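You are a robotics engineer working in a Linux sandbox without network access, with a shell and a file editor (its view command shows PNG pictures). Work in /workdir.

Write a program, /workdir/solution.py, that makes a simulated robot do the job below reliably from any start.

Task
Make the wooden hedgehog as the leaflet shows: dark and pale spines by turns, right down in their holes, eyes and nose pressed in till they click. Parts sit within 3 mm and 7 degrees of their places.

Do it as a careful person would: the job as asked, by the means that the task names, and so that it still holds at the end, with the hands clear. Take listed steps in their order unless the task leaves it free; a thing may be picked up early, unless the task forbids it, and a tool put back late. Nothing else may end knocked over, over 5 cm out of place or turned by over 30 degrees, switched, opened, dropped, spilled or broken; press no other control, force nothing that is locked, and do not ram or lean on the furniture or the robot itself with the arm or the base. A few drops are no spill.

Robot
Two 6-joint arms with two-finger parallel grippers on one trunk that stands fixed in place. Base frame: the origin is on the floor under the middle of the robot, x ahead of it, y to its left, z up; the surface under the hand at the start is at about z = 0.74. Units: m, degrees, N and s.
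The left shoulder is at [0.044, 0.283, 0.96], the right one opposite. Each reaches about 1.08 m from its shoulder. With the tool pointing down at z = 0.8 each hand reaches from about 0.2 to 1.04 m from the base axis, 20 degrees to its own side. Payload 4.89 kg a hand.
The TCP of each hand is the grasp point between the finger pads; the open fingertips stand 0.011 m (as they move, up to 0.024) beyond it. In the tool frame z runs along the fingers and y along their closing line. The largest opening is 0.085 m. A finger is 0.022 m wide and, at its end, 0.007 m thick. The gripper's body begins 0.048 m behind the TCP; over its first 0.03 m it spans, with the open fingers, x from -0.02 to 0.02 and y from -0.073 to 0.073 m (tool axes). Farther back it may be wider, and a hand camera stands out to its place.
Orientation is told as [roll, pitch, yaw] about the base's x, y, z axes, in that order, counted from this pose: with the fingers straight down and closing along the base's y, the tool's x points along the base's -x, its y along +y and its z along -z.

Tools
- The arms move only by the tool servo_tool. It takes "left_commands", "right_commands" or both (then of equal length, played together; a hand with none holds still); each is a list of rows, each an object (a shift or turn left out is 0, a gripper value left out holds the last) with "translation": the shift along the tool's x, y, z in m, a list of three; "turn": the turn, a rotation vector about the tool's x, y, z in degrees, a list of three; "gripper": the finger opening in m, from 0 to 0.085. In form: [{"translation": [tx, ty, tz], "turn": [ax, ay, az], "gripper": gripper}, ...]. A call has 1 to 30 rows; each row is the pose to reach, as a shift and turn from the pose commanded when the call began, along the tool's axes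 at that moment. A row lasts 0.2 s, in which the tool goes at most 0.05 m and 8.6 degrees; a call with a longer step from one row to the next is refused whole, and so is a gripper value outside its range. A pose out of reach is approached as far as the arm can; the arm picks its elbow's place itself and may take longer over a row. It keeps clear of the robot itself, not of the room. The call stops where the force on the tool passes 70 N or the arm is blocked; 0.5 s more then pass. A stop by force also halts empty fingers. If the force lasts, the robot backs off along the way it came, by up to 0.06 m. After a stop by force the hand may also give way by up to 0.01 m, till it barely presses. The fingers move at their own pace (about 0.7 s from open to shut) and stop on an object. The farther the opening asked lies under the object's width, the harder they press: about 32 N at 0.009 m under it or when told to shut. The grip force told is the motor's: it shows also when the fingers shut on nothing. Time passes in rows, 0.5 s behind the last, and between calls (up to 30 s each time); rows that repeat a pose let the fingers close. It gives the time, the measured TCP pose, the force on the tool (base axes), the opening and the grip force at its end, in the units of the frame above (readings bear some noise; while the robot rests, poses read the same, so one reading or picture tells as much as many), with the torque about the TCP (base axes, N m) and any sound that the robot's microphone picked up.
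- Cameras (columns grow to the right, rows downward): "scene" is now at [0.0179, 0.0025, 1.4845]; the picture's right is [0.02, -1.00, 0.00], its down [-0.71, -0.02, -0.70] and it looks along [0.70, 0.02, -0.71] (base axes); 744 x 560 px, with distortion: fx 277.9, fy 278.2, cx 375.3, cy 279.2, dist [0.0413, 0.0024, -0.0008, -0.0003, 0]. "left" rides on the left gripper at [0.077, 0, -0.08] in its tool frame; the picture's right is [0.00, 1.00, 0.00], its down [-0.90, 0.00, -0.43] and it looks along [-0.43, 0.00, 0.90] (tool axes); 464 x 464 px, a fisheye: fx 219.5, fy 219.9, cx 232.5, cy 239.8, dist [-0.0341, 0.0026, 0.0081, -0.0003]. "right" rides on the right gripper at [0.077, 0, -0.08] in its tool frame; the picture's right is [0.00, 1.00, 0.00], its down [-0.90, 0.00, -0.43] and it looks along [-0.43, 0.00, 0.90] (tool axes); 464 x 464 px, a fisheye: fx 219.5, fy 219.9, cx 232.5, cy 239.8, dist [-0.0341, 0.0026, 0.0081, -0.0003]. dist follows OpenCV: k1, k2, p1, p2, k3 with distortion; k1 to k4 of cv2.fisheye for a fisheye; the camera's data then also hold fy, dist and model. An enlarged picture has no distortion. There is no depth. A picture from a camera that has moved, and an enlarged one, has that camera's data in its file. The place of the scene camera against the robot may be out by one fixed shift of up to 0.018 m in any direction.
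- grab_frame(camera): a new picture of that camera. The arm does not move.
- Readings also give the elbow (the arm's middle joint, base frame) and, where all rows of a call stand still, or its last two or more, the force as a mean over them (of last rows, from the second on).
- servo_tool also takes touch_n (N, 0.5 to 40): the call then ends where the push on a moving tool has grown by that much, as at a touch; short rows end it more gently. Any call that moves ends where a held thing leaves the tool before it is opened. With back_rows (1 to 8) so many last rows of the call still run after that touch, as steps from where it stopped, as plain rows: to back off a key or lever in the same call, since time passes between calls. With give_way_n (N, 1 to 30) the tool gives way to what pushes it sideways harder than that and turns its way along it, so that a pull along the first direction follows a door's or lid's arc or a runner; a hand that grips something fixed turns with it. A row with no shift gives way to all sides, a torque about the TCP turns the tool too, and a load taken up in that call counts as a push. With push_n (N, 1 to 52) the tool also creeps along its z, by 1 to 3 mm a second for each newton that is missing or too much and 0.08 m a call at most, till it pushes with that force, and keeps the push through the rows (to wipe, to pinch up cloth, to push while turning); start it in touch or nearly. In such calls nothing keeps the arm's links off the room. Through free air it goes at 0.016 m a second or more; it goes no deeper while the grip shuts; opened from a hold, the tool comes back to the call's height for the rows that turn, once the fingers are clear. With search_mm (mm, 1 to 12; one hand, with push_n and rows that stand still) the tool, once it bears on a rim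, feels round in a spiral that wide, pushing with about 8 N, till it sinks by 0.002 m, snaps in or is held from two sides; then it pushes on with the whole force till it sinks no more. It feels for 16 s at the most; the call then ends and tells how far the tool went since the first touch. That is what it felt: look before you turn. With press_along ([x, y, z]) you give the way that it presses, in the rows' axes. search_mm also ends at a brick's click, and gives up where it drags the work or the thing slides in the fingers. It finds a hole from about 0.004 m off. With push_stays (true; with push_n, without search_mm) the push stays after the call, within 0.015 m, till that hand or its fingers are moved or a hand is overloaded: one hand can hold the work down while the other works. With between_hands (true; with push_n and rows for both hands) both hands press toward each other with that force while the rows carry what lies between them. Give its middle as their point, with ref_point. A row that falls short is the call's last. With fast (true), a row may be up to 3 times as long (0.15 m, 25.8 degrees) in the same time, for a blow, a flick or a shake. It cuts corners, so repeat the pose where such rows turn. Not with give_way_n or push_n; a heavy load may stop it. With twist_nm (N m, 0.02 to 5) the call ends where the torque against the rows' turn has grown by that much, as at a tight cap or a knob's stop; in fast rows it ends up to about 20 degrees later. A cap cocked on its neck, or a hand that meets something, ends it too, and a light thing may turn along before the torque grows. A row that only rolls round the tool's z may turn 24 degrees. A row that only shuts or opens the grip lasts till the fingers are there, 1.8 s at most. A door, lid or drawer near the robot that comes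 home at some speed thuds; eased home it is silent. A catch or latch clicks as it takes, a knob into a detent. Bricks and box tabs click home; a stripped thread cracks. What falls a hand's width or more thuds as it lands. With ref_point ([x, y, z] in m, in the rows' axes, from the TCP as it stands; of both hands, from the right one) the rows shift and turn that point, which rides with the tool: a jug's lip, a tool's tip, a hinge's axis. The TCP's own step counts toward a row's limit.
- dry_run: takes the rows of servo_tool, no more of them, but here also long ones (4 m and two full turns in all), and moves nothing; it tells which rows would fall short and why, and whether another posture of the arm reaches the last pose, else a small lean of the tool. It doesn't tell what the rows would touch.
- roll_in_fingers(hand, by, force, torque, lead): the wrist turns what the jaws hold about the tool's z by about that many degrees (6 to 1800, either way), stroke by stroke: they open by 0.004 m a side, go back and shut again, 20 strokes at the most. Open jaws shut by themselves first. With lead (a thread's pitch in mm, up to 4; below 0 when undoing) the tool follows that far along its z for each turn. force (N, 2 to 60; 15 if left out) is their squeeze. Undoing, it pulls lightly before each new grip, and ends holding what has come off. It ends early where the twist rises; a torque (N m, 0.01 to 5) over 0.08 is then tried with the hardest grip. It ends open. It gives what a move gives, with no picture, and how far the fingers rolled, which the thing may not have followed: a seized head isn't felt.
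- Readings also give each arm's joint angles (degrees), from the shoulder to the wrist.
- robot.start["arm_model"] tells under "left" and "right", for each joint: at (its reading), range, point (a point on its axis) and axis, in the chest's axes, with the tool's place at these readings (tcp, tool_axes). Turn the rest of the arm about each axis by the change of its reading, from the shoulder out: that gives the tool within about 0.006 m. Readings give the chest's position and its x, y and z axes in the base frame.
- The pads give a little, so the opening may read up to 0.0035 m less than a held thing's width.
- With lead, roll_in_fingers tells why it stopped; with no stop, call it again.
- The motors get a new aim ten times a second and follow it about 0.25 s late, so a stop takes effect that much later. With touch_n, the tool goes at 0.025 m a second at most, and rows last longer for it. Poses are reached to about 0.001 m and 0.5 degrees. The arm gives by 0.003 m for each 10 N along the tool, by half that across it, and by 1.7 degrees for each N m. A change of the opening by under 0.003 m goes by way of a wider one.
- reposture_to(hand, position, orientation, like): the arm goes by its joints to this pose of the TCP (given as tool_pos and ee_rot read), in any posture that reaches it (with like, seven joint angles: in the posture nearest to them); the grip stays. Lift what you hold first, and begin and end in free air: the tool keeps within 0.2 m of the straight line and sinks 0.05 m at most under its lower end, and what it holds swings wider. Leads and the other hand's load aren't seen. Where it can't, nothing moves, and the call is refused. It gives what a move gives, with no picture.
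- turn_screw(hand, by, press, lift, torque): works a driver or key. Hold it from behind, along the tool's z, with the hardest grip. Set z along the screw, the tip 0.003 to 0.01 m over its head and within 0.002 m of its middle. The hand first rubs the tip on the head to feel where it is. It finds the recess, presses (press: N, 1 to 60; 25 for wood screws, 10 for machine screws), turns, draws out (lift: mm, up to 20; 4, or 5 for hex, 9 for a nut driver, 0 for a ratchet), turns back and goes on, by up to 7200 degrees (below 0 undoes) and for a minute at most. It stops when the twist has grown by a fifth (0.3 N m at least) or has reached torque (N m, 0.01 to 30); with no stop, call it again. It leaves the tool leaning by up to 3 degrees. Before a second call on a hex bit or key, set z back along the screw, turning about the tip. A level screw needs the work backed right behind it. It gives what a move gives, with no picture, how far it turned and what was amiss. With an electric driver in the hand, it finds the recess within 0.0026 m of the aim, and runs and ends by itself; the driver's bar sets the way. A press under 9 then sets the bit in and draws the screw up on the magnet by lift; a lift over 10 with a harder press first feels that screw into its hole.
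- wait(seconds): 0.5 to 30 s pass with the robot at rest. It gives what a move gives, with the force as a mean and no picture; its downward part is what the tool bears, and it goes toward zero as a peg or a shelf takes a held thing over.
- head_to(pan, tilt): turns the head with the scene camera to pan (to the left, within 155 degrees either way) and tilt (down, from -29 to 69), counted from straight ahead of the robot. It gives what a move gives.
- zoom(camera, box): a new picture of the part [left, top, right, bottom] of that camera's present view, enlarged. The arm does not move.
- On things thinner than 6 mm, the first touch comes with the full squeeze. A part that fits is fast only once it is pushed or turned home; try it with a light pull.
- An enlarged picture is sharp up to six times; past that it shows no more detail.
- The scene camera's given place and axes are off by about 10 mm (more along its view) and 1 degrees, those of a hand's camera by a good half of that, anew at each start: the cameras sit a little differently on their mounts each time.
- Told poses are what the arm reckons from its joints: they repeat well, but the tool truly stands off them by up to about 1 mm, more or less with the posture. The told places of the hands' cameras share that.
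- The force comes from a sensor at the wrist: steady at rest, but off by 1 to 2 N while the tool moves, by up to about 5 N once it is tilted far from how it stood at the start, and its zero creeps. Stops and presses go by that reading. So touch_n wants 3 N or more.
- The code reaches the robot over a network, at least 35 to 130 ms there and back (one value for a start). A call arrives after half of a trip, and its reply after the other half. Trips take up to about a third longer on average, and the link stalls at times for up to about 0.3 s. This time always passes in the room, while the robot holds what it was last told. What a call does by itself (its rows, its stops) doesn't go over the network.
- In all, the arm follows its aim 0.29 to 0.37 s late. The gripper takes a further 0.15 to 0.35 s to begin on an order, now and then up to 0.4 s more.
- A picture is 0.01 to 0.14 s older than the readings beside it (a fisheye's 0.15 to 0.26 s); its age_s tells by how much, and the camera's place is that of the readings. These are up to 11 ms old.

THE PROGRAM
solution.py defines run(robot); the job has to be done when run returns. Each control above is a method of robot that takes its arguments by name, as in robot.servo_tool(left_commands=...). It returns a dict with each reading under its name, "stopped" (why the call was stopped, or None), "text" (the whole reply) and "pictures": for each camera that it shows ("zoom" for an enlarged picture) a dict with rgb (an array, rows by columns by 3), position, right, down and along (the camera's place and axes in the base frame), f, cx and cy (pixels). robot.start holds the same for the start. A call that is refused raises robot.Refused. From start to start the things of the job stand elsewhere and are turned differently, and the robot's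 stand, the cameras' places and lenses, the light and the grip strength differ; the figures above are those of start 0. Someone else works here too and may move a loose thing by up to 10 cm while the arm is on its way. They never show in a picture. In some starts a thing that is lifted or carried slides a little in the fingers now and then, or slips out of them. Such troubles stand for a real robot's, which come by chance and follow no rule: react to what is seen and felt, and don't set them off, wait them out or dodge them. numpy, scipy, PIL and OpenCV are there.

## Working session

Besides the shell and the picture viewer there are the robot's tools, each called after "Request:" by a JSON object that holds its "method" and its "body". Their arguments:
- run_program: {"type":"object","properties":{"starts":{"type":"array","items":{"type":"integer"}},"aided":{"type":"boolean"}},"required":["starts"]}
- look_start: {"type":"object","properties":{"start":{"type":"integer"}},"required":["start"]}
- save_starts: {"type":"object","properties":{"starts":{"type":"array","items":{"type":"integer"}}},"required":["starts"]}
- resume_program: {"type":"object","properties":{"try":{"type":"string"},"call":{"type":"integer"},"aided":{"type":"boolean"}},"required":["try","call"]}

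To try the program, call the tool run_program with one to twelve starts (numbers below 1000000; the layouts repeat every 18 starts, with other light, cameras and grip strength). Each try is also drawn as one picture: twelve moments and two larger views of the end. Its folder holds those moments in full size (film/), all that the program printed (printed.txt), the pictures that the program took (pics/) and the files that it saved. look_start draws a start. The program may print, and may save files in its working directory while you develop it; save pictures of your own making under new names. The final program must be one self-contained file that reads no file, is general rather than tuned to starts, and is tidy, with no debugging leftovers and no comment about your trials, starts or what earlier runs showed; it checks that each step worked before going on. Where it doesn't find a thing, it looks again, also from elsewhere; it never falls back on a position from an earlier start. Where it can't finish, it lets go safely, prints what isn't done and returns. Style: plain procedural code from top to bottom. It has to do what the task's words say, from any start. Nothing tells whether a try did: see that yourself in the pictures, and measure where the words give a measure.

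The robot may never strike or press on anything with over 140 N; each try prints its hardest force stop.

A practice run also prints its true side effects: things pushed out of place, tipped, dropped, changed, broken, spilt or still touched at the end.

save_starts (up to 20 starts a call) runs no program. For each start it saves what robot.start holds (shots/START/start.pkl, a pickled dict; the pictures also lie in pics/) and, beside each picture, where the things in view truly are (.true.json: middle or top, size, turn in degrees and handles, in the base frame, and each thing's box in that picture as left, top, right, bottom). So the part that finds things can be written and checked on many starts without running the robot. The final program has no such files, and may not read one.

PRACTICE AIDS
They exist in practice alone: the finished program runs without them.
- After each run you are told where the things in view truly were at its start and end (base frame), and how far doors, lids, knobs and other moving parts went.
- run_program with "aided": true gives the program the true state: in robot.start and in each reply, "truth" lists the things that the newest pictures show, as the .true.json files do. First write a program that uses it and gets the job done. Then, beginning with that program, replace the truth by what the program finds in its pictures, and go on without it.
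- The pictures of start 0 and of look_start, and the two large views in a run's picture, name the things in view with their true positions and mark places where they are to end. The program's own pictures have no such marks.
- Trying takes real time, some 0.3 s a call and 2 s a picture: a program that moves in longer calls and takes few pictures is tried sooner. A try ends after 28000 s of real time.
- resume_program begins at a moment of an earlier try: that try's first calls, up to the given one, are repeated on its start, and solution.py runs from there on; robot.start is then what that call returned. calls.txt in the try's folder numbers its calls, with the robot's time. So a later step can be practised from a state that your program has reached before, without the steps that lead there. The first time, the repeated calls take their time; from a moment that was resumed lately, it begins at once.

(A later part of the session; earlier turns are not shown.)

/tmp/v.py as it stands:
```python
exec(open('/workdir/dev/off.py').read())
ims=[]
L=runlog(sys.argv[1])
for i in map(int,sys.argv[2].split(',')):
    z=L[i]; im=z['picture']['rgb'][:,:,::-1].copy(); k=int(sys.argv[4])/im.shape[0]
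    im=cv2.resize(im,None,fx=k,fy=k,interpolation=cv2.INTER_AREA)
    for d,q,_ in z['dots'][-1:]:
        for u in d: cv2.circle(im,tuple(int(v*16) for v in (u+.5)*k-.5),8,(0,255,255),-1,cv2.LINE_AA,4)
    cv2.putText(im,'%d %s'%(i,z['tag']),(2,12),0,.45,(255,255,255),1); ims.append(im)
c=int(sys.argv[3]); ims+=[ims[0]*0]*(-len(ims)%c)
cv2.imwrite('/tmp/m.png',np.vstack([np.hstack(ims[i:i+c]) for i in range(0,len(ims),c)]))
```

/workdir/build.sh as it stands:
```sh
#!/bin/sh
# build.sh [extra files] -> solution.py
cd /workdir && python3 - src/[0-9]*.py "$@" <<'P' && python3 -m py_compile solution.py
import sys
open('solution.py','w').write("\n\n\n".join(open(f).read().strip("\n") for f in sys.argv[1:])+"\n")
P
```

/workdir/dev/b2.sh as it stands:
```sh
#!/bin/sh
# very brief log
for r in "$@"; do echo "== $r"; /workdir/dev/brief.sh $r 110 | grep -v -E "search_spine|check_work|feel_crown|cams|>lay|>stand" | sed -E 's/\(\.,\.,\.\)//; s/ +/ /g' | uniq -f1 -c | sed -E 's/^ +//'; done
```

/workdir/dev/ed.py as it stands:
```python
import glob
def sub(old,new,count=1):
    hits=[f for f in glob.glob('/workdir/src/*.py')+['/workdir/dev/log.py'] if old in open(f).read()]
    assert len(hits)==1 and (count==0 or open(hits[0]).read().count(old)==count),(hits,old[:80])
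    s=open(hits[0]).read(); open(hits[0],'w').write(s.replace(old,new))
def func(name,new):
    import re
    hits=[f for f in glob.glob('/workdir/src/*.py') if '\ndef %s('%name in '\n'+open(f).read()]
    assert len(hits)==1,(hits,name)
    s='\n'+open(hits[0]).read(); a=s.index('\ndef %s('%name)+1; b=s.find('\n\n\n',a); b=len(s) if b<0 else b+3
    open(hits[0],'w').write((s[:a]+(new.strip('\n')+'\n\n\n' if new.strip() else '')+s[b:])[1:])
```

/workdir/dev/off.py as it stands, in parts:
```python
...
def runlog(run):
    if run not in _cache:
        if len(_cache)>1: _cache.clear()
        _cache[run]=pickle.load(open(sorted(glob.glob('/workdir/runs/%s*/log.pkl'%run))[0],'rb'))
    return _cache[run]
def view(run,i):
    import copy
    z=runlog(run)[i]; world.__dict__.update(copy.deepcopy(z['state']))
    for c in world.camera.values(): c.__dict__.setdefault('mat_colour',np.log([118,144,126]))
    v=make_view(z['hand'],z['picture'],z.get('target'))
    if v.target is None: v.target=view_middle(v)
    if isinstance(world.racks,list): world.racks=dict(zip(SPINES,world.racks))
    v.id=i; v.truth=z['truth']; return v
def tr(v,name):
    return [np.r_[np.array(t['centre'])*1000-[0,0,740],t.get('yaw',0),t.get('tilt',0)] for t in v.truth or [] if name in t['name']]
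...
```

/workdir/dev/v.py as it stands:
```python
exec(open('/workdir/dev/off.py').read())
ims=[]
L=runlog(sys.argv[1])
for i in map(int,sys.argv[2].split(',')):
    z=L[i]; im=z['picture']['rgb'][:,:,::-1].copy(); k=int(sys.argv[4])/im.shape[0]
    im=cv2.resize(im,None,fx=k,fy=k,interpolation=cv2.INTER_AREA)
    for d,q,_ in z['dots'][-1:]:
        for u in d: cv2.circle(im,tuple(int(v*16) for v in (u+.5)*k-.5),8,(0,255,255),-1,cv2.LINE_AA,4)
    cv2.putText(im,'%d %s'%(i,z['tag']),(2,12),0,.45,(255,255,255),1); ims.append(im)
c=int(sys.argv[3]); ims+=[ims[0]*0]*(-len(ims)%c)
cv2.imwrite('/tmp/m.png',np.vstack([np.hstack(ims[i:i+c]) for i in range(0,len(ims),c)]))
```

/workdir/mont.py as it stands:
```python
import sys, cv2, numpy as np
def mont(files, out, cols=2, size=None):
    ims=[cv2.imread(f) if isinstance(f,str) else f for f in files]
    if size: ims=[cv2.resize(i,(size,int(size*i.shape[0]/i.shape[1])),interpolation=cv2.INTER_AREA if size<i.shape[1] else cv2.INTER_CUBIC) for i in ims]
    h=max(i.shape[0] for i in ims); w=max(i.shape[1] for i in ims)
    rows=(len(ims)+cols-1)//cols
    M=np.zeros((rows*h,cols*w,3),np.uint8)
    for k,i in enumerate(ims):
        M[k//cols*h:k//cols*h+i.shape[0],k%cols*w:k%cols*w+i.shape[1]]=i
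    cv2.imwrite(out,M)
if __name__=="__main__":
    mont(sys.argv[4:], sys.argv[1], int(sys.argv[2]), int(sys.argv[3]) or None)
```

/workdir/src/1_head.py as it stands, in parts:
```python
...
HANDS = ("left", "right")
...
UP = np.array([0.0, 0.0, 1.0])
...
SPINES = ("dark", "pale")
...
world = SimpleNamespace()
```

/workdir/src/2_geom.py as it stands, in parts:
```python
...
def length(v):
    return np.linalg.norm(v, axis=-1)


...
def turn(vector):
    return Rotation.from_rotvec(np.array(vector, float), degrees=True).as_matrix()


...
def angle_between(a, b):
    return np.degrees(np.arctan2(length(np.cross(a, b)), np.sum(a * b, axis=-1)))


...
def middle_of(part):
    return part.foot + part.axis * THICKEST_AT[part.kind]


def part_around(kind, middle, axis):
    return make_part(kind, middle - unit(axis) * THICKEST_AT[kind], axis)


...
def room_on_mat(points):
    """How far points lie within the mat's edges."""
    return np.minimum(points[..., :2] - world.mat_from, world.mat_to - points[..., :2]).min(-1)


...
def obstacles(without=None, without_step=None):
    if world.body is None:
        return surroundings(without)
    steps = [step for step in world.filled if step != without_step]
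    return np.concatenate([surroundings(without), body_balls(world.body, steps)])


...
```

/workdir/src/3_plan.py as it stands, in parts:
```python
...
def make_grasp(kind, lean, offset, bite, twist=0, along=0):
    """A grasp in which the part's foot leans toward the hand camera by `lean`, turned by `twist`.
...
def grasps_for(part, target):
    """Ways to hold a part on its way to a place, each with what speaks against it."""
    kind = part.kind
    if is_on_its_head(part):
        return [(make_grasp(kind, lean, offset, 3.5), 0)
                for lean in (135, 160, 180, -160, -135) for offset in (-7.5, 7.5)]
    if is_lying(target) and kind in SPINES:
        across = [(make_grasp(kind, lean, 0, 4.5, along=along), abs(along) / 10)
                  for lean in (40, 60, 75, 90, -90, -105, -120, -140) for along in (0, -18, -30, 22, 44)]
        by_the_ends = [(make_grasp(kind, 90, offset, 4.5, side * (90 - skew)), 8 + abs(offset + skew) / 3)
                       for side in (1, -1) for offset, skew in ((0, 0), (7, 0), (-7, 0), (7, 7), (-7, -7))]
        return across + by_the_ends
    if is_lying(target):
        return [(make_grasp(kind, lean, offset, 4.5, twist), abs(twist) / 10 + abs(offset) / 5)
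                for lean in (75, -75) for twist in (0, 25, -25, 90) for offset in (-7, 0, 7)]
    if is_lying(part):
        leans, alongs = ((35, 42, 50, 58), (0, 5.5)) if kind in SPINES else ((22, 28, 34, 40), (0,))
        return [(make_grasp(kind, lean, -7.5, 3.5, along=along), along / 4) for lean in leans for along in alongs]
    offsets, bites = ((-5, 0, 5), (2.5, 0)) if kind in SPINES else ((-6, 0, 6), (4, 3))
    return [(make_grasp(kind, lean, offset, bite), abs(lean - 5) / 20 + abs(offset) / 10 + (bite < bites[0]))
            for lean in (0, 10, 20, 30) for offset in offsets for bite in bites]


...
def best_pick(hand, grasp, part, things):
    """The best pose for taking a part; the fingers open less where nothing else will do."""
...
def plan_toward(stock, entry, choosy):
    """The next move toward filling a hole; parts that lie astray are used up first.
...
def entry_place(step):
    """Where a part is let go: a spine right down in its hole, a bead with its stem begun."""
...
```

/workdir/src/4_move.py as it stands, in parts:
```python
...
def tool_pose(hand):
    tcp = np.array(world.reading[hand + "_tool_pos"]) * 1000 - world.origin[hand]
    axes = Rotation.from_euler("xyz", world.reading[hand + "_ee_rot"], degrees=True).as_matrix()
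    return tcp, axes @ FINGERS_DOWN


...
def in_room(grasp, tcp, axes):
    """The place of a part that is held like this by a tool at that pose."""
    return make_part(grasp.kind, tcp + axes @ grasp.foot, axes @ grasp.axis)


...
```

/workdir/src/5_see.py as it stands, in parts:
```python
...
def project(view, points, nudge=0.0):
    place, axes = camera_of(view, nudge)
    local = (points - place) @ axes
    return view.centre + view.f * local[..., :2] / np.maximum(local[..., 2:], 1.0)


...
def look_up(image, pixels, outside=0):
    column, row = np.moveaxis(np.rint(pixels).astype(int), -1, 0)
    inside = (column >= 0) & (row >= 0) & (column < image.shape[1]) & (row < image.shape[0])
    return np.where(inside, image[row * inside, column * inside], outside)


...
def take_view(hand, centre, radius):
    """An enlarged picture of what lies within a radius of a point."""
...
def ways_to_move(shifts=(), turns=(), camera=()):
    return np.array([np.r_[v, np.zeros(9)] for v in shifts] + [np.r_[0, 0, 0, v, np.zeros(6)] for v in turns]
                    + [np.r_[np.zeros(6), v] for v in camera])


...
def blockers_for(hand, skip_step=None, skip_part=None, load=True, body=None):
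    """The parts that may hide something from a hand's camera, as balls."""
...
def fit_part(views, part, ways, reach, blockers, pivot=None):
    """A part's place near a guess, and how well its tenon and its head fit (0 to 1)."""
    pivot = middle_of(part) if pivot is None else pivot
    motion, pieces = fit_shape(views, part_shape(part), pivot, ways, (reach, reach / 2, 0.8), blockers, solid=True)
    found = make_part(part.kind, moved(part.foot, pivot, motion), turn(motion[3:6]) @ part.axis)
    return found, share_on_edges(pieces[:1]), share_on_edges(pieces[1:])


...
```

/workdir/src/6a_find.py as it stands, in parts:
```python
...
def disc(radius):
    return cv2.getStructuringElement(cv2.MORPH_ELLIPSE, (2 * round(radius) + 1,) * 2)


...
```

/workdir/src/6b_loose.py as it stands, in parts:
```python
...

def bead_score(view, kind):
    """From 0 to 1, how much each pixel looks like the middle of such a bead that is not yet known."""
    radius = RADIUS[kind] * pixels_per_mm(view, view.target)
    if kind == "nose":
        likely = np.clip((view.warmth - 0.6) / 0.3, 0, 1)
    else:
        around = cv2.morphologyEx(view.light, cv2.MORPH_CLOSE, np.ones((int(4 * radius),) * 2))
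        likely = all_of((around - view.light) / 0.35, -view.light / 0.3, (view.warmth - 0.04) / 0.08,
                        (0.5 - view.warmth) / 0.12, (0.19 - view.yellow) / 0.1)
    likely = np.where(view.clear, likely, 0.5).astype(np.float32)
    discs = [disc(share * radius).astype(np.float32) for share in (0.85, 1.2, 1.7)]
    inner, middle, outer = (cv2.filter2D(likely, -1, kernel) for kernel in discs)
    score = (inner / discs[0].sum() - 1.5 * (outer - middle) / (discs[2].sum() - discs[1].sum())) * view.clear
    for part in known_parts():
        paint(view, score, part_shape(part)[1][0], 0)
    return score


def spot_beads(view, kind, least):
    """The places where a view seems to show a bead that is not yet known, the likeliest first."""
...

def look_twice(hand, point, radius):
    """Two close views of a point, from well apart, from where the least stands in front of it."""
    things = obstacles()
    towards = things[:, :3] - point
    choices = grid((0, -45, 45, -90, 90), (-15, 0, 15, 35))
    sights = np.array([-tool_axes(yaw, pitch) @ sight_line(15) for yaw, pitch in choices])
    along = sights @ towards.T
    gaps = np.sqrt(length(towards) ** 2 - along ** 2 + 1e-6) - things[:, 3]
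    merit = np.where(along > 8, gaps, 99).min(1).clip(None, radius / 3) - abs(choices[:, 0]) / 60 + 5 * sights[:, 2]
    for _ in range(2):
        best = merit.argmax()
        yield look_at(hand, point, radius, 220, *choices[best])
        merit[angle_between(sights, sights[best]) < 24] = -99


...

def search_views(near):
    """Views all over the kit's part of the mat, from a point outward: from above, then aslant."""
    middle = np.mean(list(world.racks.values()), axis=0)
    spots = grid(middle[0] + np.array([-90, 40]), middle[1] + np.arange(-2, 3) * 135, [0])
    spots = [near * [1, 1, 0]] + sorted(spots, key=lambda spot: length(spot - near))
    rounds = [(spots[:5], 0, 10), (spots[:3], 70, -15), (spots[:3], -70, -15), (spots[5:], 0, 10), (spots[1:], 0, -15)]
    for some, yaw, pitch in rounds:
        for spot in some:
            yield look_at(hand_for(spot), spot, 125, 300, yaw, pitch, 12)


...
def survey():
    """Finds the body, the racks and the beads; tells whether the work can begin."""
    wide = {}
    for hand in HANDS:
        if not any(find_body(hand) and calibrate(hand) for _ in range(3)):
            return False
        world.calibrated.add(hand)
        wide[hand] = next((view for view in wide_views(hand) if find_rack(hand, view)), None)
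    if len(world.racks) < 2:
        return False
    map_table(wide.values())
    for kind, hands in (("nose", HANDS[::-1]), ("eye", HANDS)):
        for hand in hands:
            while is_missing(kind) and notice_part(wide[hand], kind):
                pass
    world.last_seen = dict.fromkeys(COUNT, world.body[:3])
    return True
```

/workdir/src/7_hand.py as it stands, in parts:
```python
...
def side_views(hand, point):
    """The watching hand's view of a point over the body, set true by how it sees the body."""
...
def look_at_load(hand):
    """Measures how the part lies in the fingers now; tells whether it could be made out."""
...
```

```bash
cd /workdir && cat > /tmp/a.py <<'E'
exec(open('/workdir/dev/off.py').read())
v=view('023_start122',52); part=[p for p in world.parts if p.kind=='eye'][0]
th=obstacles(part)
for lean in (0,10,20,30,40):
    print(lean,[['%.1f'%max(best_pick(h,make_grasp('eye',lean,o,b),part,th).merit for h in HANDS) for o in (-8,-6,6,8)] for b in (3,1.5)])
old=bead_score
import inspect
src=open('/workdir/src/6b_loose.py').read(); a=src.index('def bead_score'); s=src[a:src.index('\n\n\n',a)]
exec(s.replace('def bead_score','def new').replace('''    likely = np.where(view.clear, likely, 0.5).astype(np.float32)
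''','''    likely = cv2.morphologyEx(likely.astype(np.float32), cv2.MORPH_CLOSE, disc(0.6 * radius))
    likely[view.clear == 0] = 0.5
'''))
for run,i,k in (('023_start122',31,'eye'),('023_start122',32,'eye'),('023_start122',33,'eye'),('023_start122',36,'eye'),('023_start117',39,'nose'),('023_start117',40,'nose'),('023_start117',41,'nose')):
    v=view(run,i); print(run,i,'%.2f %.2f'%(old(v,k).max(),new(v,k).max()))
for run in sorted(os.listdir('/workdir/runs')):
    if not run.startswith(('023','022_start26')): continue
    L=runlog(run); out={}
    for i,z in enumerate(L[:70]):
        if z['tag'] not in('wide_views','search_views'): continue
        v=view(run,i); st=L[30]['state']; st=next(z['state'] for z in L if z['tag']=='look_twice')
        if z['tag']=='wide_views':
            import copy
            for k in ('origin','camera','body','racks','parts','foreign','mat_from','mat_to'): setattr(world,k,copy.deepcopy(st[k]))
        for kind in ('eye','nose'):
            T=tr(v,kind)
            for name,fn in (('old',old),('new',new)):
                bead_score=fn; sc=fn(v,kind)
                for p in spot_beads(v,kind,0.33):
                    true=any(length(t[:2]-p[:2])<16 for t in T)
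                    out.setdefault(name,[]).append('%s%s%.0f'%(kind[0],'' if true else '!',100*look_up(sc,project(v,p))))
    for n in out: print(run,n,*out[n][:22])
E
python3 /tmp/a.py
```

```text
0 [['-0.4', '-0.5', '-0.4', '-0.4'], ['7.3', '-0.5', '-0.2', '11.7']]
10 [['-0.3', '-0.5', '-0.5', '8.0'], ['7.3', '-0.5', '-0.2', '9.9']]
20 [['-0.3', '-0.5', '-0.5', '8.9'], ['7.8', '-0.3', '-0.2', '9.8']]
30 [['-0.3', '-0.5', '-0.5', '9.9'], ['5.7', '4.0', '4.9', '9.9']]
40 [['-0.5', '-0.5', '-0.5', '8.4'], ['-0.5', '-0.5', '-0.4', '8.4']]
023_start122 31 0.49 0.94
023_start122 32 0.53 0.81
023_start122 33 0.58 0.78
023_start122 36 0.68 0.66
023_start117 39 0.49 0.63
023_start117 40 0.63 0.95
023_start117 41 0.71 0.88
022_start26 old e71 e55 n83 e62 e47 n80 e!44 e!41 e!41 e!39 e!38 e!38 e!35 n84 e73 e!38 n!44 e!34 e!38 e!36 e!33 e!44
022_start26 new e71 e47 n86 e62 e45 e!36 n81 e!49 e!41 e!40 e!39 e!39 e!36 n84 e73 e!43 e!36 e!35 e!42 e!44 e!39 n!45
023_start108 old e86 e69 e!35 e!34 e!33 n89 e85 e67 e!36 e!35 e!33 n87 e!43 e!42 e!41 e!34 e!34 e!33 n71
023_start108 new e86 e69 e!36 e!36 n90 e85 e67 e!34 e!34 n87 e!47 e!42 e!38 e!33 n72
023_start109 old e82 e80 e!50 e!45 e!43 e!40 e!34 e!33 e!33 n89 e90 e84 e!43 e!42 e!42 e!40 e!35 e!35 e!35 e!34 e!33 e!33
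023_start109 new e82 e80 e!51 e!50 e!40 e!36 e!35 e!35 e!34 e!33 e!33 n90 e90 e84 e!45 e!42 e!41 e!38 e!35 e!35 e!34 e!34
023_start111 old e80 e76 n75 e84 e71 n86 e75 e67 e!45 e!45 e!44 e!40 e!35 e!35 e!35 e!35 e!33 n74
023_start111 new e80 e76 e!36 n78 e84 e71 n88 e75 e59 e!49 e!47 e!47 e!42 e!39 e!39 e!38 e!37 e!35 e!34 n75
023_start114 old e83 e72 n87 e76 e67 n83 e78 e63 e!49 e!49 e!42 e!41 e!40 e!38 e!34 e!33 n60
023_start114 new e83 e72 n89 e76 e67 e!34 n84 e78 e62 e!48 e!47 e!42 e!39 e!37 e!34 e!34 e!33 n60
023_start115 old e79 e76 e!35 e!34 n79 e83 e81 e!34 n73 n!36 e80 e!45 e!38 e!37 n66 n!34
023_start115 new e79 e62 e!37 e!34 n80 e83 e66 n75 n!37 e77 e!45 e!39 e!38 e!37 e!37 n66
023_start116 old e78 e58 e!43 n83 e76 e59 n87 e!50 e!45 e!44 e!42 e!40 e!39 e!38 n75 e76
023_start116 new e78 e54 e!37 e!37 n84 e76 e52 n87 e!53 e!43 e!42 e!42 e!41 e!38 e!37 e!36 n76 e73
023_start117 old e82 e73 e!39 e88 e62 e!38 e84 e66 e!39 n84 e91 e!51 e91 e!47 e!53 e!41 n49 n47 n46
023_start117 new e83 e73 e!38 e88 e62 e!35 e81 e66 e!34 n85 e91 e!50 e92 e!45 e!67 e!40 n63 e!42 e!33 n82 e!42 n82
023_start118 old e82 e55 e!34 n87 n!37 e75 e56 n77 n!36 e82 e67 e!41 n81 e74
023_start118 new e82 e43 e!33 n89 n!35 e74 e43 n82 n!35 e82 e64 e!45 n82 e75
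023_start119 old e80 e51 e!35 n87 e81 e50 e!39 n83 e!47 e!40 e!34 e!34 n85
023_start119 new e80 e51 e!34 e!34 n88 e81 e49 e!38 n84 e!46 e!43 e!34 n85
023_start121 old e87 e55 e!39 n77 e84 e57 e!44 n76 e76 e46 e!46 e!46 e!39 e!34 n79 e77
023_start121 new e85 e59 e!50 e!38 n79 e83 e60 e!51 e!35 n77 e75 e!48 e!47 e!45 e42 e!38 e!37 e!37 e!36 e!35 e!33 n79
023_start122 old e70 e62 e!37 e72 e62 e!34 e84 e!40 e!34 n73 n!36 e49 e68 e96 n!38
023_start122 new e70 e62 e!36 e72 e62 e84 e!40 e!35 n75 e94 e66 e98 e!41 e!41 n!38
023_start125 old e86 e70 n36 e80 e80 e!41 n37 e82 e75 e!49 e!39 e!37 e!36 e!34 e!33 n65 e72 e83
023_start125 new e86 e70 e!41 n39 e80 e79 e!42 n39 e82 e75 e!50 e!41 e!36 e!35 e!34 n65 e72 e!35 e84 e!36
```

```bash
cd /workdir && cat > /tmp/e.py <<'E'
exec(open('/workdir/dev/ed.py').read())
sub('''    likely = np.where(view.clear, likely, 0.5).astype(np.float32)
    discs = [disc(share * radius).astype(np.float32) for share in (0.85, 1.2, 1.7)]
    inner, middle, outer = (cv2.filter2D(likely, -1, kernel) for kernel in discs)
    score = (inner / discs[0].sum() - 1.5 * (outer - middle) / (discs[2].sum() - discs[1].sum())) * view.clear
''','''    stem_covered = cv2.morphologyEx(likely, cv2.MORPH_CLOSE, disc(0.6 * radius))
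    discs = [disc(share * radius).astype(np.float32) for share in (0.85, 1.2, 1.7)]
    score = 0.0
    for image in np.where(view.clear, [likely, stem_covered], 0.5).astype(np.float32):
        inner, middle, outer = (cv2.filter2D(image, -1, kernel) * view.clear for kernel in discs)
        score = np.maximum(score, inner / discs[0].sum() - 1.5 * (outer - middle) / (discs[2].sum() - discs[1].sum()))
''')
sub('''else ((-6, 0, 6), (4, 3))
    return [(make_grasp(kind, lean, offset, bite), abs(lean - 5) / 20 + abs(offset) / 10 + (bite < bites[0]))
''','''else ((-8, -6, 0, 6, 8), (4, 3))
    return [(make_grasp(kind, lean, offset, bite),
             abs(lean - 5) / 20 + abs(offset) / 10 + 4 * (abs(offset) > 6) + (bite < bites[0]))
''')
E
python3 /tmp/e.py && cat > /tmp/a.py <<'E'
exec(open('/workdir/dev/off.py').read())
v=view('023_start122',52); part=[p for p in world.parts if p.kind=='eye'][0]
p=plan_toward([part],entry_place(1),True); print(p and (p.merit,p.pick.opening,p.target))
for run,i,k in (('023_start122',31,'eye'),('023_start117',39,'nose')):
    v=view(run,i); print(run,i,runlog(run)[i]['tag'],bead_score(v,k).max(),spot_beads(v,k,.42))
E
python3 /tmp/a.py && ./build.sh dev/log.py; dev/b2.sh 023_start125 023_start111 023_start109 023_start121 023_start114 023_start115| cut -c1-100 | grep -v "plan_drag"; grep -c "plan_drag" runs/023*/log.txt | tr '\n' ' '
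```

```text
(np.float64(16.57883433518949), np.float64(22.0), namespace(kind='eye', foot=array([752.08, -17.38,  30.48]), axis=array([0., 0., 1.])))
023_start122 31 search_views 0.936985 [array([620.29, 227.49,  10.  ])]
023_start117 39 search_views 0.6271777 [array([ 746.26, -320.19,   10.  ])]
== 023_start125
1  90 inspect_bead -> nose[711.9 -241.7 17.0][0.0 0.0]
1  103 inspect_bead -> eye[667.0 144.1 14.0][0.0 0.0]
1  108 inspect_bead -> eye[705.6 108.5 6.0][-6.8 76.1]
1  128 lay_down -> True
1  145 inspect_bead -> eye[708.6 -158.1 6.0][-42.6 44.9]
1  172 stand_up -> True
1  209 pick_up -> False
1  231 inspect_bead -> eye[688.1 93.0 6.0][20.9 -65.6]
== 023_start111
1  90 inspect_bead -> nose[659.9 -133.2 17.0][0.0 0.0]
1  102 inspect_bead -> eye[694.2 61.2 14.0][0.0 0.0]
1  106 inspect_bead -> eye[650.2 120.2 14.0][0.0 0.0]
== 023_start109
1  85 inspect_bead -> nose[688.2 -44.3 17.0][0.0 0.0]
1  96 inspect_bead -> eye[672.5 257.8 14.0][0.0 0.0]
1  101 inspect_bead -> eye[704.4 267.9 14.0][0.0 0.0]
1  135 pick_up -> False
1  145 inspect_bead -> eye[660.2 186.8 6.0][30.7 56.5]
1  834 insert -> False
1  866 stand_up -> True
== 023_start121
1  81 inspect_bead -> nose[698.8 -173.3 17.0][0.0 0.0]
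1  93 inspect_bead -> eye[656.8 140.7 14.0][0.0 0.0]
1  98 inspect_bead -> eye[760.4 218.1 6.0][-0.3 -77.9]
1  120 lay_down -> True
1  132 inspect_bead -> eye[690.0 59.3 6.0][-0.3 -77.9]
1  158 stand_up -> True
== 023_start114
1  89 inspect_bead -> nose[713.0 -131.2 17.0][0.0 0.0]
1  100 inspect_bead -> eye[674.6 116.2 14.0][0.0 0.0]
1  105 inspect_bead -> eye[754.7 250.2 14.0][0.0 0.0]
== 023_start115
1  92 inspect_bead -> nose[751.0 -140.0 17.0][0.0 0.0]
1  103 inspect_bead -> eye[679.5 250.0 14.0][0.0 0.0]
1  110 inspect_bead -> eye[709.5 198.3 14.0][0.0 0.0]
1  709 stand_up -> True
runs/023_start108/log.txt:2 runs/023_start109/log.txt:9 runs/023_start111/log.txt:14 runs/023_start114/log.txt:8 runs/023_start115/log.txt:6 runs/023_start116/log.txt:9 runs/023_start117/log.txt:0 runs/023_start118/log.txt:4 runs/023_start119/log.txt:4 runs/023_start121/log.txt:11 runs/023_start122/log.txt:0 runs/023_start125/log.txt:9 
```

```bash
cd /workdir && awk '$1>=145 && $1<=209' runs/023_start125/log.txt | grep -v -E "fit_body" | cut -c1-190 | head -24; echo; awk '$1>=785 && $1<=866' runs/023_start109/log.txt | grep -v -E "fit_body|fingers" | cut -c1-190 | head -40; echo; awk '$1>=680 && $1<=712' runs/023_start115/log.txt | grep -E "pick_up|insert|stand" | cut -c1-190
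```

```text
 145    fit_ball (v24,v25) (eye[708.6 -158.1 5.1][0.0 0.0],0.95) by [-0.5 0.4 -1.2] ERR [-3.4 4.9 -3.9] tilt 0/79
 145   inspect_bead -> eye[708.6 -158.1 6.0][-42.6 44.9]
 145   >pick_up right eye[708.6 -158.1 6.0][-42.6 44.9] -> eye[688.7 -120.0 14.0][0.0 0.0] geye[-7.5 0.0 20.5][-22.0 0.0] R[0.0 55.9 133.8] m31.1
 154    fit_ball (v26) (eye[708.3 -157.9 6.0][-42.6 44.9],0.95) by [-0.3 0.2 0.0] ERR [-1.0 2.2 0.2] tilt 78/79
 156    move right [700.2 -148.7 23.9] R[0.3 56.0 133.9] off [0.8 0.0 0.2] 0.25 F [0.3 -0.7 0.5] w 22.00  
 158    fingers 0 -> 11.50 F [0.3 -0.5 0.4] 25.30 
 159   pick_up -> True
 159   >stand_up right eye[688.7 -120.0 14.0][0.0 0.0]
 166     fit_part (v27,v29) (eye[688.9 -117.6 32.0][-4.6 2.2],0.77,0.72) by [0.3 0.1 -0.2] ERR [-0.7 2.2 0.0] tilt 5/2
 166    look_at_load right -> True
 169    move right [677.1 -127.1 31.9] R[4.5 -18.2 18.0] off [0.6 0.4 0.9] 0.32 F [-0.5 -0.2 2.7] w 11.50  
 170    fingers 16.50 -> 15.80 F [0.3 -0.4 -0.3] 0.20 
 172   stand_up -> True
 172   >pick_up right eye[688.7 -120.0 14.0][0.0 0.0] -> eye[843.0 -74.5 44.5][0.0 0.0] geye[6.0 0.0 21.0][0.0 0.0] R[0.0 0.0 20.0] m29.2
 174    fit_ball (v30) (eye[688.5 -119.7 14.0][0.0 0.0],0.96) by [-0.3 0.2 0.0] ERR [0.5 1.3 0.0] tilt 0/0
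 177    move right [694.7 -117.8 35.4] R[-0.1 -0.1 19.9] off [0.6 -0.1 0.4] 0.17 F [0.1 -0.3 0.5] w 22.00  
 178    fingers 0 -> 11.50 F [0.5 -0.1 0.5] 24.90 
 180   pick_up -> True
 180   >insert right 0
 184     fit_part (v33,v35) (eye[841.9 -71.2 68.7][-0.5 1.9],0.79,0.63) by [-0.1 -0.0 0.1] ERR [-0.0 0.7 0.7] tilt 2/2
 184    look_at_load right -> True
 187    move right [850.0 -75.4 66.6] R[2.0 0.3 -5.1] off [0.4 -0.2 0.1] 0.19 F [0.1 0.2 0.4] w 11.50  
 189    fingers 16.50 -> 15.80 F [0.5 -0.1 0.2] 0.10 
 190   insert -> True

 786     fit_part (v156,v158) (pale[654.3 -16.2 89.1][-29.8 1.8],0.47,0.90) by [0.1 0.0 0.1] ERR [0.2 0.1 -2.0] tilt 30/37
 786    look_at_load right -> True
 790    move right [651.8 -16.6 81.9] R[-9.7 -37.0 16.8] off [-2.1 0.9 3.4] 0.45 F [-5.6 0.1 8.9] w 11.90  
 793    move right [651.8 -17.5 81.2] R[-9.7 -37.0 16.8] off [-1.5 0.7 3.0] 0.45 F [-4.4 -0.3 7.8] w 11.90  
 797    move right [651.9 -18.5 80.6] R[-9.6 -37.0 16.8] off [-1.0 0.6 2.6] 0.41 F [-4.1 2.0 6.6] w 11.90  
 803     fit_part (v161,v163) (pale[655.2 -15.2 90.2][-31.3 2.3],0.48,0.93) by [-1.3 -0.3 -0.4] ERR [-1.1 -0.8 -2.0] tilt 31/38
 803    look_at_load right -> True
 807    move right [653.2 -16.0 81.1] R[-8.7 -36.1 16.4] off [-2.0 0.8 3.9] 0.21 F [-5.2 1.0 8.6] w 11.90  
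 810    move right [653.0 -17.1 79.3] R[-8.9 -35.9 16.3] off [-1.5 0.4 2.4] 0.18 F [-4.6 -0.5 5.7] w 11.90  
 814    move right [653.0 -17.3 77.6] R[-8.8 -35.8 16.4] off [-1.0 0.9 1.0] 0.15 F [-2.4 2.1 3.5] w 11.90  
 820     fit_part (v166,v168) (pale[659.0 -14.5 88.6][-29.6 1.8],0.45,0.93) by [0.3 0.0 0.2] ERR [-1.0 -0.2 -2.5] tilt 30/37
 820    look_at_load right -> True
 824    move right [656.1 -15.2 81.9] R[-7.7 -37.3 13.9] off [-2.5 0.4 4.2] 0.46 F [-7.7 0.4 11.5] w 11.60  
 827    move right [655.6 -15.4 81.0] R[-7.7 -37.3 13.9] off [-2.1 0.5 3.8] 0.46 F [-5.1 1.2 8.9] w 11.60  
 831    move right [654.8 -14.8 80.0] R[-7.7 -37.1 13.9] off [-2.1 0.6 3.3] 0.37 F [-4.7 0.9 6.9] w 11.60  
 834   insert -> False
 834   >stand_up right pale[789.7 -165.7 32.0][0.0 0.0]
 838     fit_part (v169,v171) (pale[789.5 -165.3 64.6][-1.1 -0.5],0.43,0.88) by [0.1 0.1 -0.2] ERR [-1.7 -1.4 -1.1] tilt 1/9
 838    look_at_load right -> True
 841    move right [784.0 -168.7 66.5] R[0.8 -6.7 27.6] off [-0.3 0.1 1.8] 0.20 F [-0.1 -0.4 3.2] w 11.60  
 843    move right [784.7 -168.1 65.3] R[0.8 -6.7 27.6] off [0.4 0.7 13.1] 0.20 F [0.3 0.7 -0.3] w 11.60 stopped in row 4 (right hand): the force on the tool changed 
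 844     fit_part (v172,v174) (pale[788.8 -166.5 69.0][3.4 0.8],0.54,0.93) by [-1.5 -0.8 -0.2] ERR [-0.6 -0.4 -1.8] tilt 4/6
 844    look_at_load right -> True
 847    move right [784.9 -168.1 63.0] R[0.3 -10.0 27.7] off [-0.3 -0.2 2.1] 0.26 F [0.3 0.2 4.1] w 11.60  
 851    move right [784.0 -169.3 62.9] R[0.3 -9.9 27.7] off [-0.3 -0.8 2.0] 0.20 F [-1.6 0.6 4.3] w 11.60  
 854    move right [783.3 -169.2 62.5] R[0.3 -10.0 27.7] off [-0.0 -0.8 1.6] 0.26 F [-0.9 -0.4 4.1] w 11.60  
 857     fit_part (v175,v177) (pale[791.2 -164.5 65.5][-4.8 -2.8],0.66,0.93) by [2.5 1.3 0.5] ERR [0.4 -0.0 -1.3] tilt 6/9
 857    look_at_load right -> True
 860    move right [781.2 -170.1 61.1] R[0.1 -4.3 27.7] off [0.0 -0.1 0.2] 0.11 F [1.0 0.9 0.2] w 11.60  
 861    move right [781.5 -169.8 49.6] R[0.1 -4.6 27.7] off [0.3 0.2 1.2] 0.22 F [3.1 1.0 2.9] w 11.60  
 862    move right [781.5 -170.0 49.6] R[0.2 -4.7 27.8] off [0.3 0.0 3.2] 0.35 F [2.8 1.9 6.0] w 11.60  
 866   stand_up -> True
 866   >pick_up right pale[873.8 -125.9 32.0][0.0 0.0] -> pale[680.0 -15.7 53.3][-30.4 2.0] gpale[-5.0 0.0 24.0][0.0 0.0] R[0.0 0.0 20.0] m31.7

 680   insert -> True
 680    standing_out (v130) 13 -> 0.36
 680   >pick_up right pale[875.7 -174.8 32.0][0.0 0.0] -> pale[791.7 -175.0 32.0][0.0 0.0] gpale[0.0 0.0 21.5][0.0 0.0] R[0.0 0.0 20.0] m36.2
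 697   pick_up -> True
 697   >stand_up right pale[791.7 -175.0 32.0][0.0 0.0]
 709   stand_up -> True
 709   >pick_up left pale[791.7 -175.0 32.0][0.0 0.0] -> pale[708.5 12.1 54.3][13.2 26.9] gpale[-5.0 0.0 24.0][-20.0 0.0] R[0.0 -20.0 -20.0] m28.6
```

```bash
cd /workdir && grep -E -A14 "plan_drag" runs/023_start111/log.txt | grep -E "plan_drag|drag_body ->|stopped|pop|fit_body" | awk '/fit_body/{l=$0;next} /plan_drag/{print substr(l,index(l,"->"),40)} {print}' | cut -c1-150
```

```text
 209  plan_drag (.,.,.) () -> (ahead,ahead,ahead,ahead,ahead,ahead,ahead,right)
 231   move right [615.5 -102.6 54.3] R[0.0 -0.2 3.8] off [0.9 -0.2 1.0] 0.36 F [3.1 -0.8 1.3] w 15.70  heard: pop
 234  drag_body -> True
-> ([693.6 -98.4 -0.7 3.4],0.99) [695.0 
 237  plan_drag (.,.,.) () -> (right,right,right,right,right,right,right,right)
 268  drag_body -> True
-> ([748.1 -62.5 -0.6 283.5],0.99) [749.
 273  plan_drag (.,.,.) () -> (right,right,right,right,right,right,right,right)
 302  drag_body -> True
-> ([791.0 -112.7 -0.3 204.7],0.99) [791
 305  plan_drag (.,.,.) () -> (right,right,right,right,right,back,back,back)
 333  drag_body -> True
-> ([786.4 -149.6 -0.3 164.7],0.97) [786
 335  plan_drag (.,.,.) () -> (back,back,back,back,back,back,back,back)
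 361  drag_body -> True
-> ([744.6 -138.1 -0.8 165.0],0.99) [745
 364  plan_drag (.,.,.) () -> (left,left,left,left,left,ahead,ahead,ahead)
 389  drag_body -> True
-> ([734.9 -102.8 -0.8 205.3],0.99) [735
 393  plan_drag (.,.,.) () -> (ahead,ahead,ahead,right,right,right,right,right)
 412  drag_body -> True
-> ([763.6 -89.8 -0.8 205.6],0.99) [764.
 416  plan_drag (.,.,.) () -> (back,right,right,right,right,right,right,right)
 434  drag_body -> True
-> ([754.5 -94.8 -0.6 205.3],0.99) [755.
 438  plan_drag (.,.,.) () -> (right,right,right,right,right,right,right,back)
 458  drag_body -> True
-> ([738.1 -141.5 -0.5 149.4],0.99) [738
 460  plan_drag (.,.,.) () -> (left,left,left,left,left,left,ahead,ahead)
 488  drag_body -> True
-> ([734.4 -100.9 -1.1 200.4],0.98) [735
 492  plan_drag (.,.,.) () -> (ahead,ahead,right,right,right,right,right,right)
 508  drag_body -> True
-> ([752.5 -94.8 -0.7 200.8],0.99) [753.
 511  plan_drag (.,.,.) () -> (right,right,right,right,right,right,back,back)
 531  drag_body -> True
-> ([739.1 -136.7 -0.3 153.1],0.98) [739
 533  plan_drag (.,.,.) () -> (left,left,left,left,ahead,ahead,ahead,ahead)
 556  drag_body -> True
-> ([741.0 -106.7 -0.8 185.9],0.98) [741
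 559  plan_drag (.,.,.) () -> (ahead,ahead,ahead,ahead,ahead,right,right,right)
 579  drag_body -> True
```

```bash
cd /workdir && awk '$1>=745 && $1<=786' runs/023_start109/log.txt | grep -v -E "fit_body|fingers" | cut -c1-190 | head -20; cat > /tmp/a.py <<'E'
import re,glob,numpy as np
for f in sorted(glob.glob('/workdir/runs/02[23]*/log.txt')):
    L=open(f).read().split('\n'); body=None; pend=None; out=[]
    for l in L:
        m=re.search(r'fit_body .* -> \(\[([-\d. ]+)\]',l)
        if m: body=np.array(m[1].split(),float)
        m=re.search(r'>drag_body \((\w+)',l)
        if m: st=re.search(r'\(([\w,]+)\)',l)[1].split(','); n=next((i for i,s in enumerate(st) if s!=st[0]),len(st)); pend=(m[1],n,body)
        if pend and 'find_body' in l:
            k,n,b0=pend; pend=None
            d=(body[3]-b0[3]+180)%360-180
            R=lambda a:np.array([[np.cos(np.radians(a)),-np.sin(np.radians(a))],[np.sin(np.radians(a)),np.cos(np.radians(a))]])
            if k in('left','right') and abs(d)>15:
                c=np.linalg.solve(R(b0[3])-R(body[3]),body[:2]-b0[:2]); out.append('%s%d:%.0f@(%.0f,%.0f)'%(k[0],n,d,*c))
    print(f.split('/')[-2],*out)
E
python3 /tmp/a.py; python3 dev/v.py 023_start109 146,148,151,153,156,158 6 250
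```

```text
 747   pick_up -> True
 747   >insert right 13
 752     fit_part (v146,v148) (pale[655.7 -16.4 87.7][-23.4 3.4],0.51,0.91) by [1.2 0.2 -0.6] ERR [1.6 0.2 -1.9] tilt 24/31
 752    look_at_load right -> True
 756    move right [648.4 -18.3 80.2] R[-9.0 -36.5 16.3] off [-1.7 0.1 2.6] 0.29 F [-5.5 0.7 7.3] w 11.90  
 759    move right [647.8 -18.1 78.4] R[-9.1 -36.4 16.2] off [-1.5 -0.1 1.3] 0.25 F [-2.6 0.2 3.8] w 11.90  
 763    move right [647.4 -18.1 77.7] R[-9.1 -36.3 16.2] off [-1.1 -0.4 1.0] 0.28 F [-2.5 -0.5 3.0] w 11.90  
 769     fit_part (v151,v153) (pale[653.7 -16.0 89.7][-30.6 1.2],0.49,0.90) by [0.8 0.2 0.4] ERR [1.5 0.2 -1.4] tilt 31/37
 769    look_at_load right -> True
 773    move right [649.3 -17.9 81.0] R[-8.4 -36.6 15.4] off [-2.1 0.2 3.5] 0.49 F [-5.1 0.9 6.9] w 11.90  
 776    move right [649.3 -18.4 79.4] R[-8.4 -36.6 15.4] off [-1.3 0.0 2.4] 0.49 F [-4.4 0.5 7.3] w 11.90  
 780    move right [648.8 -18.8 77.9] R[-8.3 -36.5 15.4] off [-1.3 0.4 1.2] 0.50 F [-3.4 1.5 3.4] w 11.90  
 786     fit_part (v156,v158) (pale[654.3 -16.2 89.1][-29.8 1.8],0.47,0.90) by [0.1 0.0 0.1] ERR [0.2 0.1 -2.0] tilt 30/37
 786    look_at_load right -> True
022_start20 l8:69@(42,10) l2:17@(43,5)
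022_start22
022_start26 l2:18@(39,0) r8:-81@(45,-18) r6:-47@(52,-13) r2:-15@(53,-5) r2:-15@(55,-5)
022_start33 l2:16@(52,4) l8:88@(43,12)
023_start108
023_start109 l2:18@(39,3) r8:-85@(44,-13) r6:-52@(47,-11)
023_start111 r8:-80@(48,-17) r8:-79@(48,-21) r5:-40@(53,-11) l5:40@(52,9) r7:-56@(51,-15) l6:51@(47,8) r6:-48@(53,-14) l4:33@(53,6)
023_start114 l8:84@(44,15) l2:17@(52,3) l6:51@(46,9)
023_start115 r5:-40@(52,-6) r4:-31@(54,-10) r4:-31@(54,-9)
023_start116 l2:17@(40,-0) r8:-83@(44,-18) r5:-45@(40,-5)
023_start117
023_start118 r8:-88@(39,-10) r2:-17@(38,-4)
023_start119 r8:-95@(33,-6) r8:-69@(39,-10)
023_start121 l3:28@(38,-1) r8:-84@(42,-16) r5:-46@(38,-4) r4:-35@(44,-7) r2:-17@(50,-2) l5:42@(46,8)
023_start122
023_start125 r8:-71@(40,-10) r2:-16@(54,-5) l4:34@(48,6)
```

```bash
cd /workdir && python3 dev/v.py 023_start109 156,158,141,143 2 464
```

```text
(no output)
```

View /tmp/m.png

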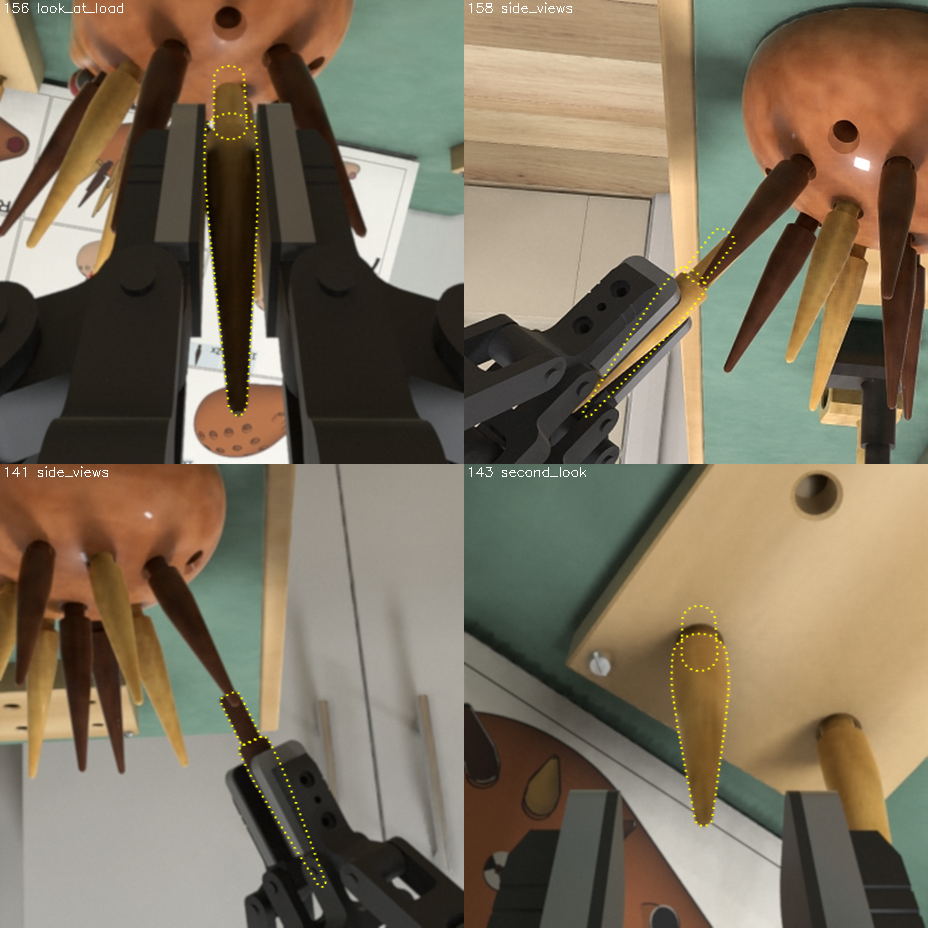

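```bash
cd /workdir && cat > /tmp/ll.py <<'E'
exec(open('/workdir/dev/off.py').read())
import copy
def newfit(hand,views,part):
    tcp,axes=tool_pose(hand); x,y,z=axes.T
    ways = ways_to_move([x * 1.0, y * 0.5, part.axis * 2.5], [np.cross(y, part.axis) * 2.5, y * 2.5])
    G=[(0,0),(0,-7),(0,7),(0,-14),(0,14),(-7,0),(7,0),(14,0)]
    bl=blockers_for(hand, load=False); fits=[]
    for slide,tilt in G:
        g=part_around(part.kind,middle_of(part)+part.axis*slide,turn(y*tilt)@part.axis)
        fits.append(fit_part(views,g,ways,4,bl))
    sc=[f[1]+f[2]-0.004*(abs(s)+abs(t)) for f,(s,t) in zip(fits,G)]
    k=int(np.argmax(sc))
    return fit_part(views,fits[k][0],ways,3,bl),G[k]
errs=[]
for run in sorted(os.listdir('/workdir/runs'))[int(sys.argv[1])::2]:
    if not run.startswith(('023',)): continue
    L=runlog(run)
    for i,z in enumerate(L):
        if z['tag']!='look_at_load': continue
        hand=z['hand']
        if z['state']['held'][hand].kind not in SPINES: continue
        q=[view(run,j) for j in (i+2,i+1,i) if j==i or L[i+1]['tag']=='side_views' and L[j]['tag']=='side_views']
        Q=list(q); take_view=lambda *a: Q.pop()
        held=copy.deepcopy(world.held[hand]); part=in_room(held,*tool_pose(hand))
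        T=min(tr(q[-1],{'dark':'walnut','pale':'maple'}[part.kind]),key=lambda t:length(t[:3]-middle_of(part)))
        look_at_load(hand); old=in_room(world.held[hand],*tool_pose(hand)); world.held[hand]=held
        Q=list(q); views=[take_view()]+side_views(hand,part.foot)
        (new,te,he),g=newfit(hand,views,part)
        e=[angle_between(p.axis,UP)-T[4] for p in (part,old,new)]; errs.append(e+[te,he])
        if max(abs(e[1]),abs(e[2]))>2 or length(new.foot-old.foot)>0.8: print(run,i,len(views),'tilt err prior/old/new',np.array(e),g,'%.2f %.2f'%(te,he),'dfoot',(new.foot-old.foot)@tool_pose(hand)[1],flush=True)
errs=np.array(errs); print(len(errs),np.sqrt((errs[:,:3]**2).mean(0)),np.percentile(errs[:,3:],[1,5,20,50],axis=0).T)
E
(timeout 550 python3 /tmp/ll.py 0 > /tmp/o1 2>&1 & timeout 550 python3 /tmp/ll.py 1 > /tmp/o2 2>&1; wait); cat /tmp/o1 /tmp/o2
```

```text
023_start108 65 2 tilt err prior/old/new [0.56 2.3  2.8 ] (0, 0) 0.88 0.88 dfoot [-0.09  0.03  0.26]
023_start111 77 2 tilt err prior/old/new [-0.11 -0.87  1.07] (0, -7) 0.89 0.83 dfoot [-0.84  0.27 -6.45]
023_start111 82 2 tilt err prior/old/new [0.02 1.26 1.62] (7, 0) 0.92 0.84 dfoot [ 1.53 -0.72  6.9 ]
023_start111 115 2 tilt err prior/old/new [ 0.87 -0.61 -1.26] (0, 0) 0.85 0.89 dfoot [-0.39  0.58 -7.7 ]
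023_start111 141 2 tilt err prior/old/new [0.25 0.63 1.87] (0, -7) 0.91 0.91 dfoot [-0.45  0.17 -4.29]
023_start115 138 2 tilt err prior/old/new [-0.55 -2.67 -3.53] (0, 0) 0.92 0.91 dfoot [-0.02  0.02  0.09]
77 [0.87 0.97 1.1 ] [[0.79 0.83 0.89 0.93]
 [0.83 0.86 0.91 0.94]]
023_start109 146 2 tilt err prior/old/new [-0.6  -7.34 -1.75] (0, 0) 0.92 0.96 dfoot [-3.41  0.04 -1.53]
023_start109 151 2 tilt err prior/old/new [-6.59 -6.38 -0.27] (0, 0) 0.91 0.94 dfoot [-3.68  0.09 -1.23]
023_start109 156 2 tilt err prior/old/new [-6.59 -7.12 -0.92] (0, 0) 0.92 0.96 dfoot [-4.62  0.1  -1.15]
023_start109 161 2 tilt err prior/old/new [-7.43 -6.57 -0.56] (7, 0) 0.85 0.93 dfoot [-5.63  0.15 -0.28]
023_start109 166 2 tilt err prior/old/new [-6.49 -7.35  0.24] (0, -7) 0.76 0.93 dfoot [-6.78  0.16 -0.13]
023_start109 169 2 tilt err prior/old/new [-8.86 -7.79  0.17] (0, -7) 0.90 0.96 dfoot [-5.51  0.22 -2.02]
023_start109 172 2 tilt err prior/old/new [-5.81 -2.48 -2.03] (7, 0) 0.88 0.96 dfoot [-6.61  0.1  -0.25]
023_start109 175 2 tilt err prior/old/new [-8.8  -3.49 -0.07] (0, -14) 0.90 0.95 dfoot [-1.08  0.03 -1.17]
023_start118 97 2 tilt err prior/old/new [-2.12  1.8  -0.67] (0, -7) 0.94 0.93 dfoot [ 2.31  0.26 -2.54]
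023_start121 150 2 tilt err prior/old/new [-1.62 -0.29 -1.82] (0, 0) 0.94 0.96 dfoot [-1.28  0.15  2.44]
023_start125 81 2 tilt err prior/old/new [ 2.14 -0.25  3.26] (0, -7) 0.88 0.57 dfoot [ 0.19  0.25 -0.26]
023_start125 151 2 tilt err prior/old/new [-1.32 -1.44  2.09] (0, -7) 0.84 0.66 dfoot [-0.38  0.34  0.02]
82 [2.28 2.14 0.98] [[0.77 0.85 0.89 0.93]
 [0.56 0.87 0.93 0.95]]
```

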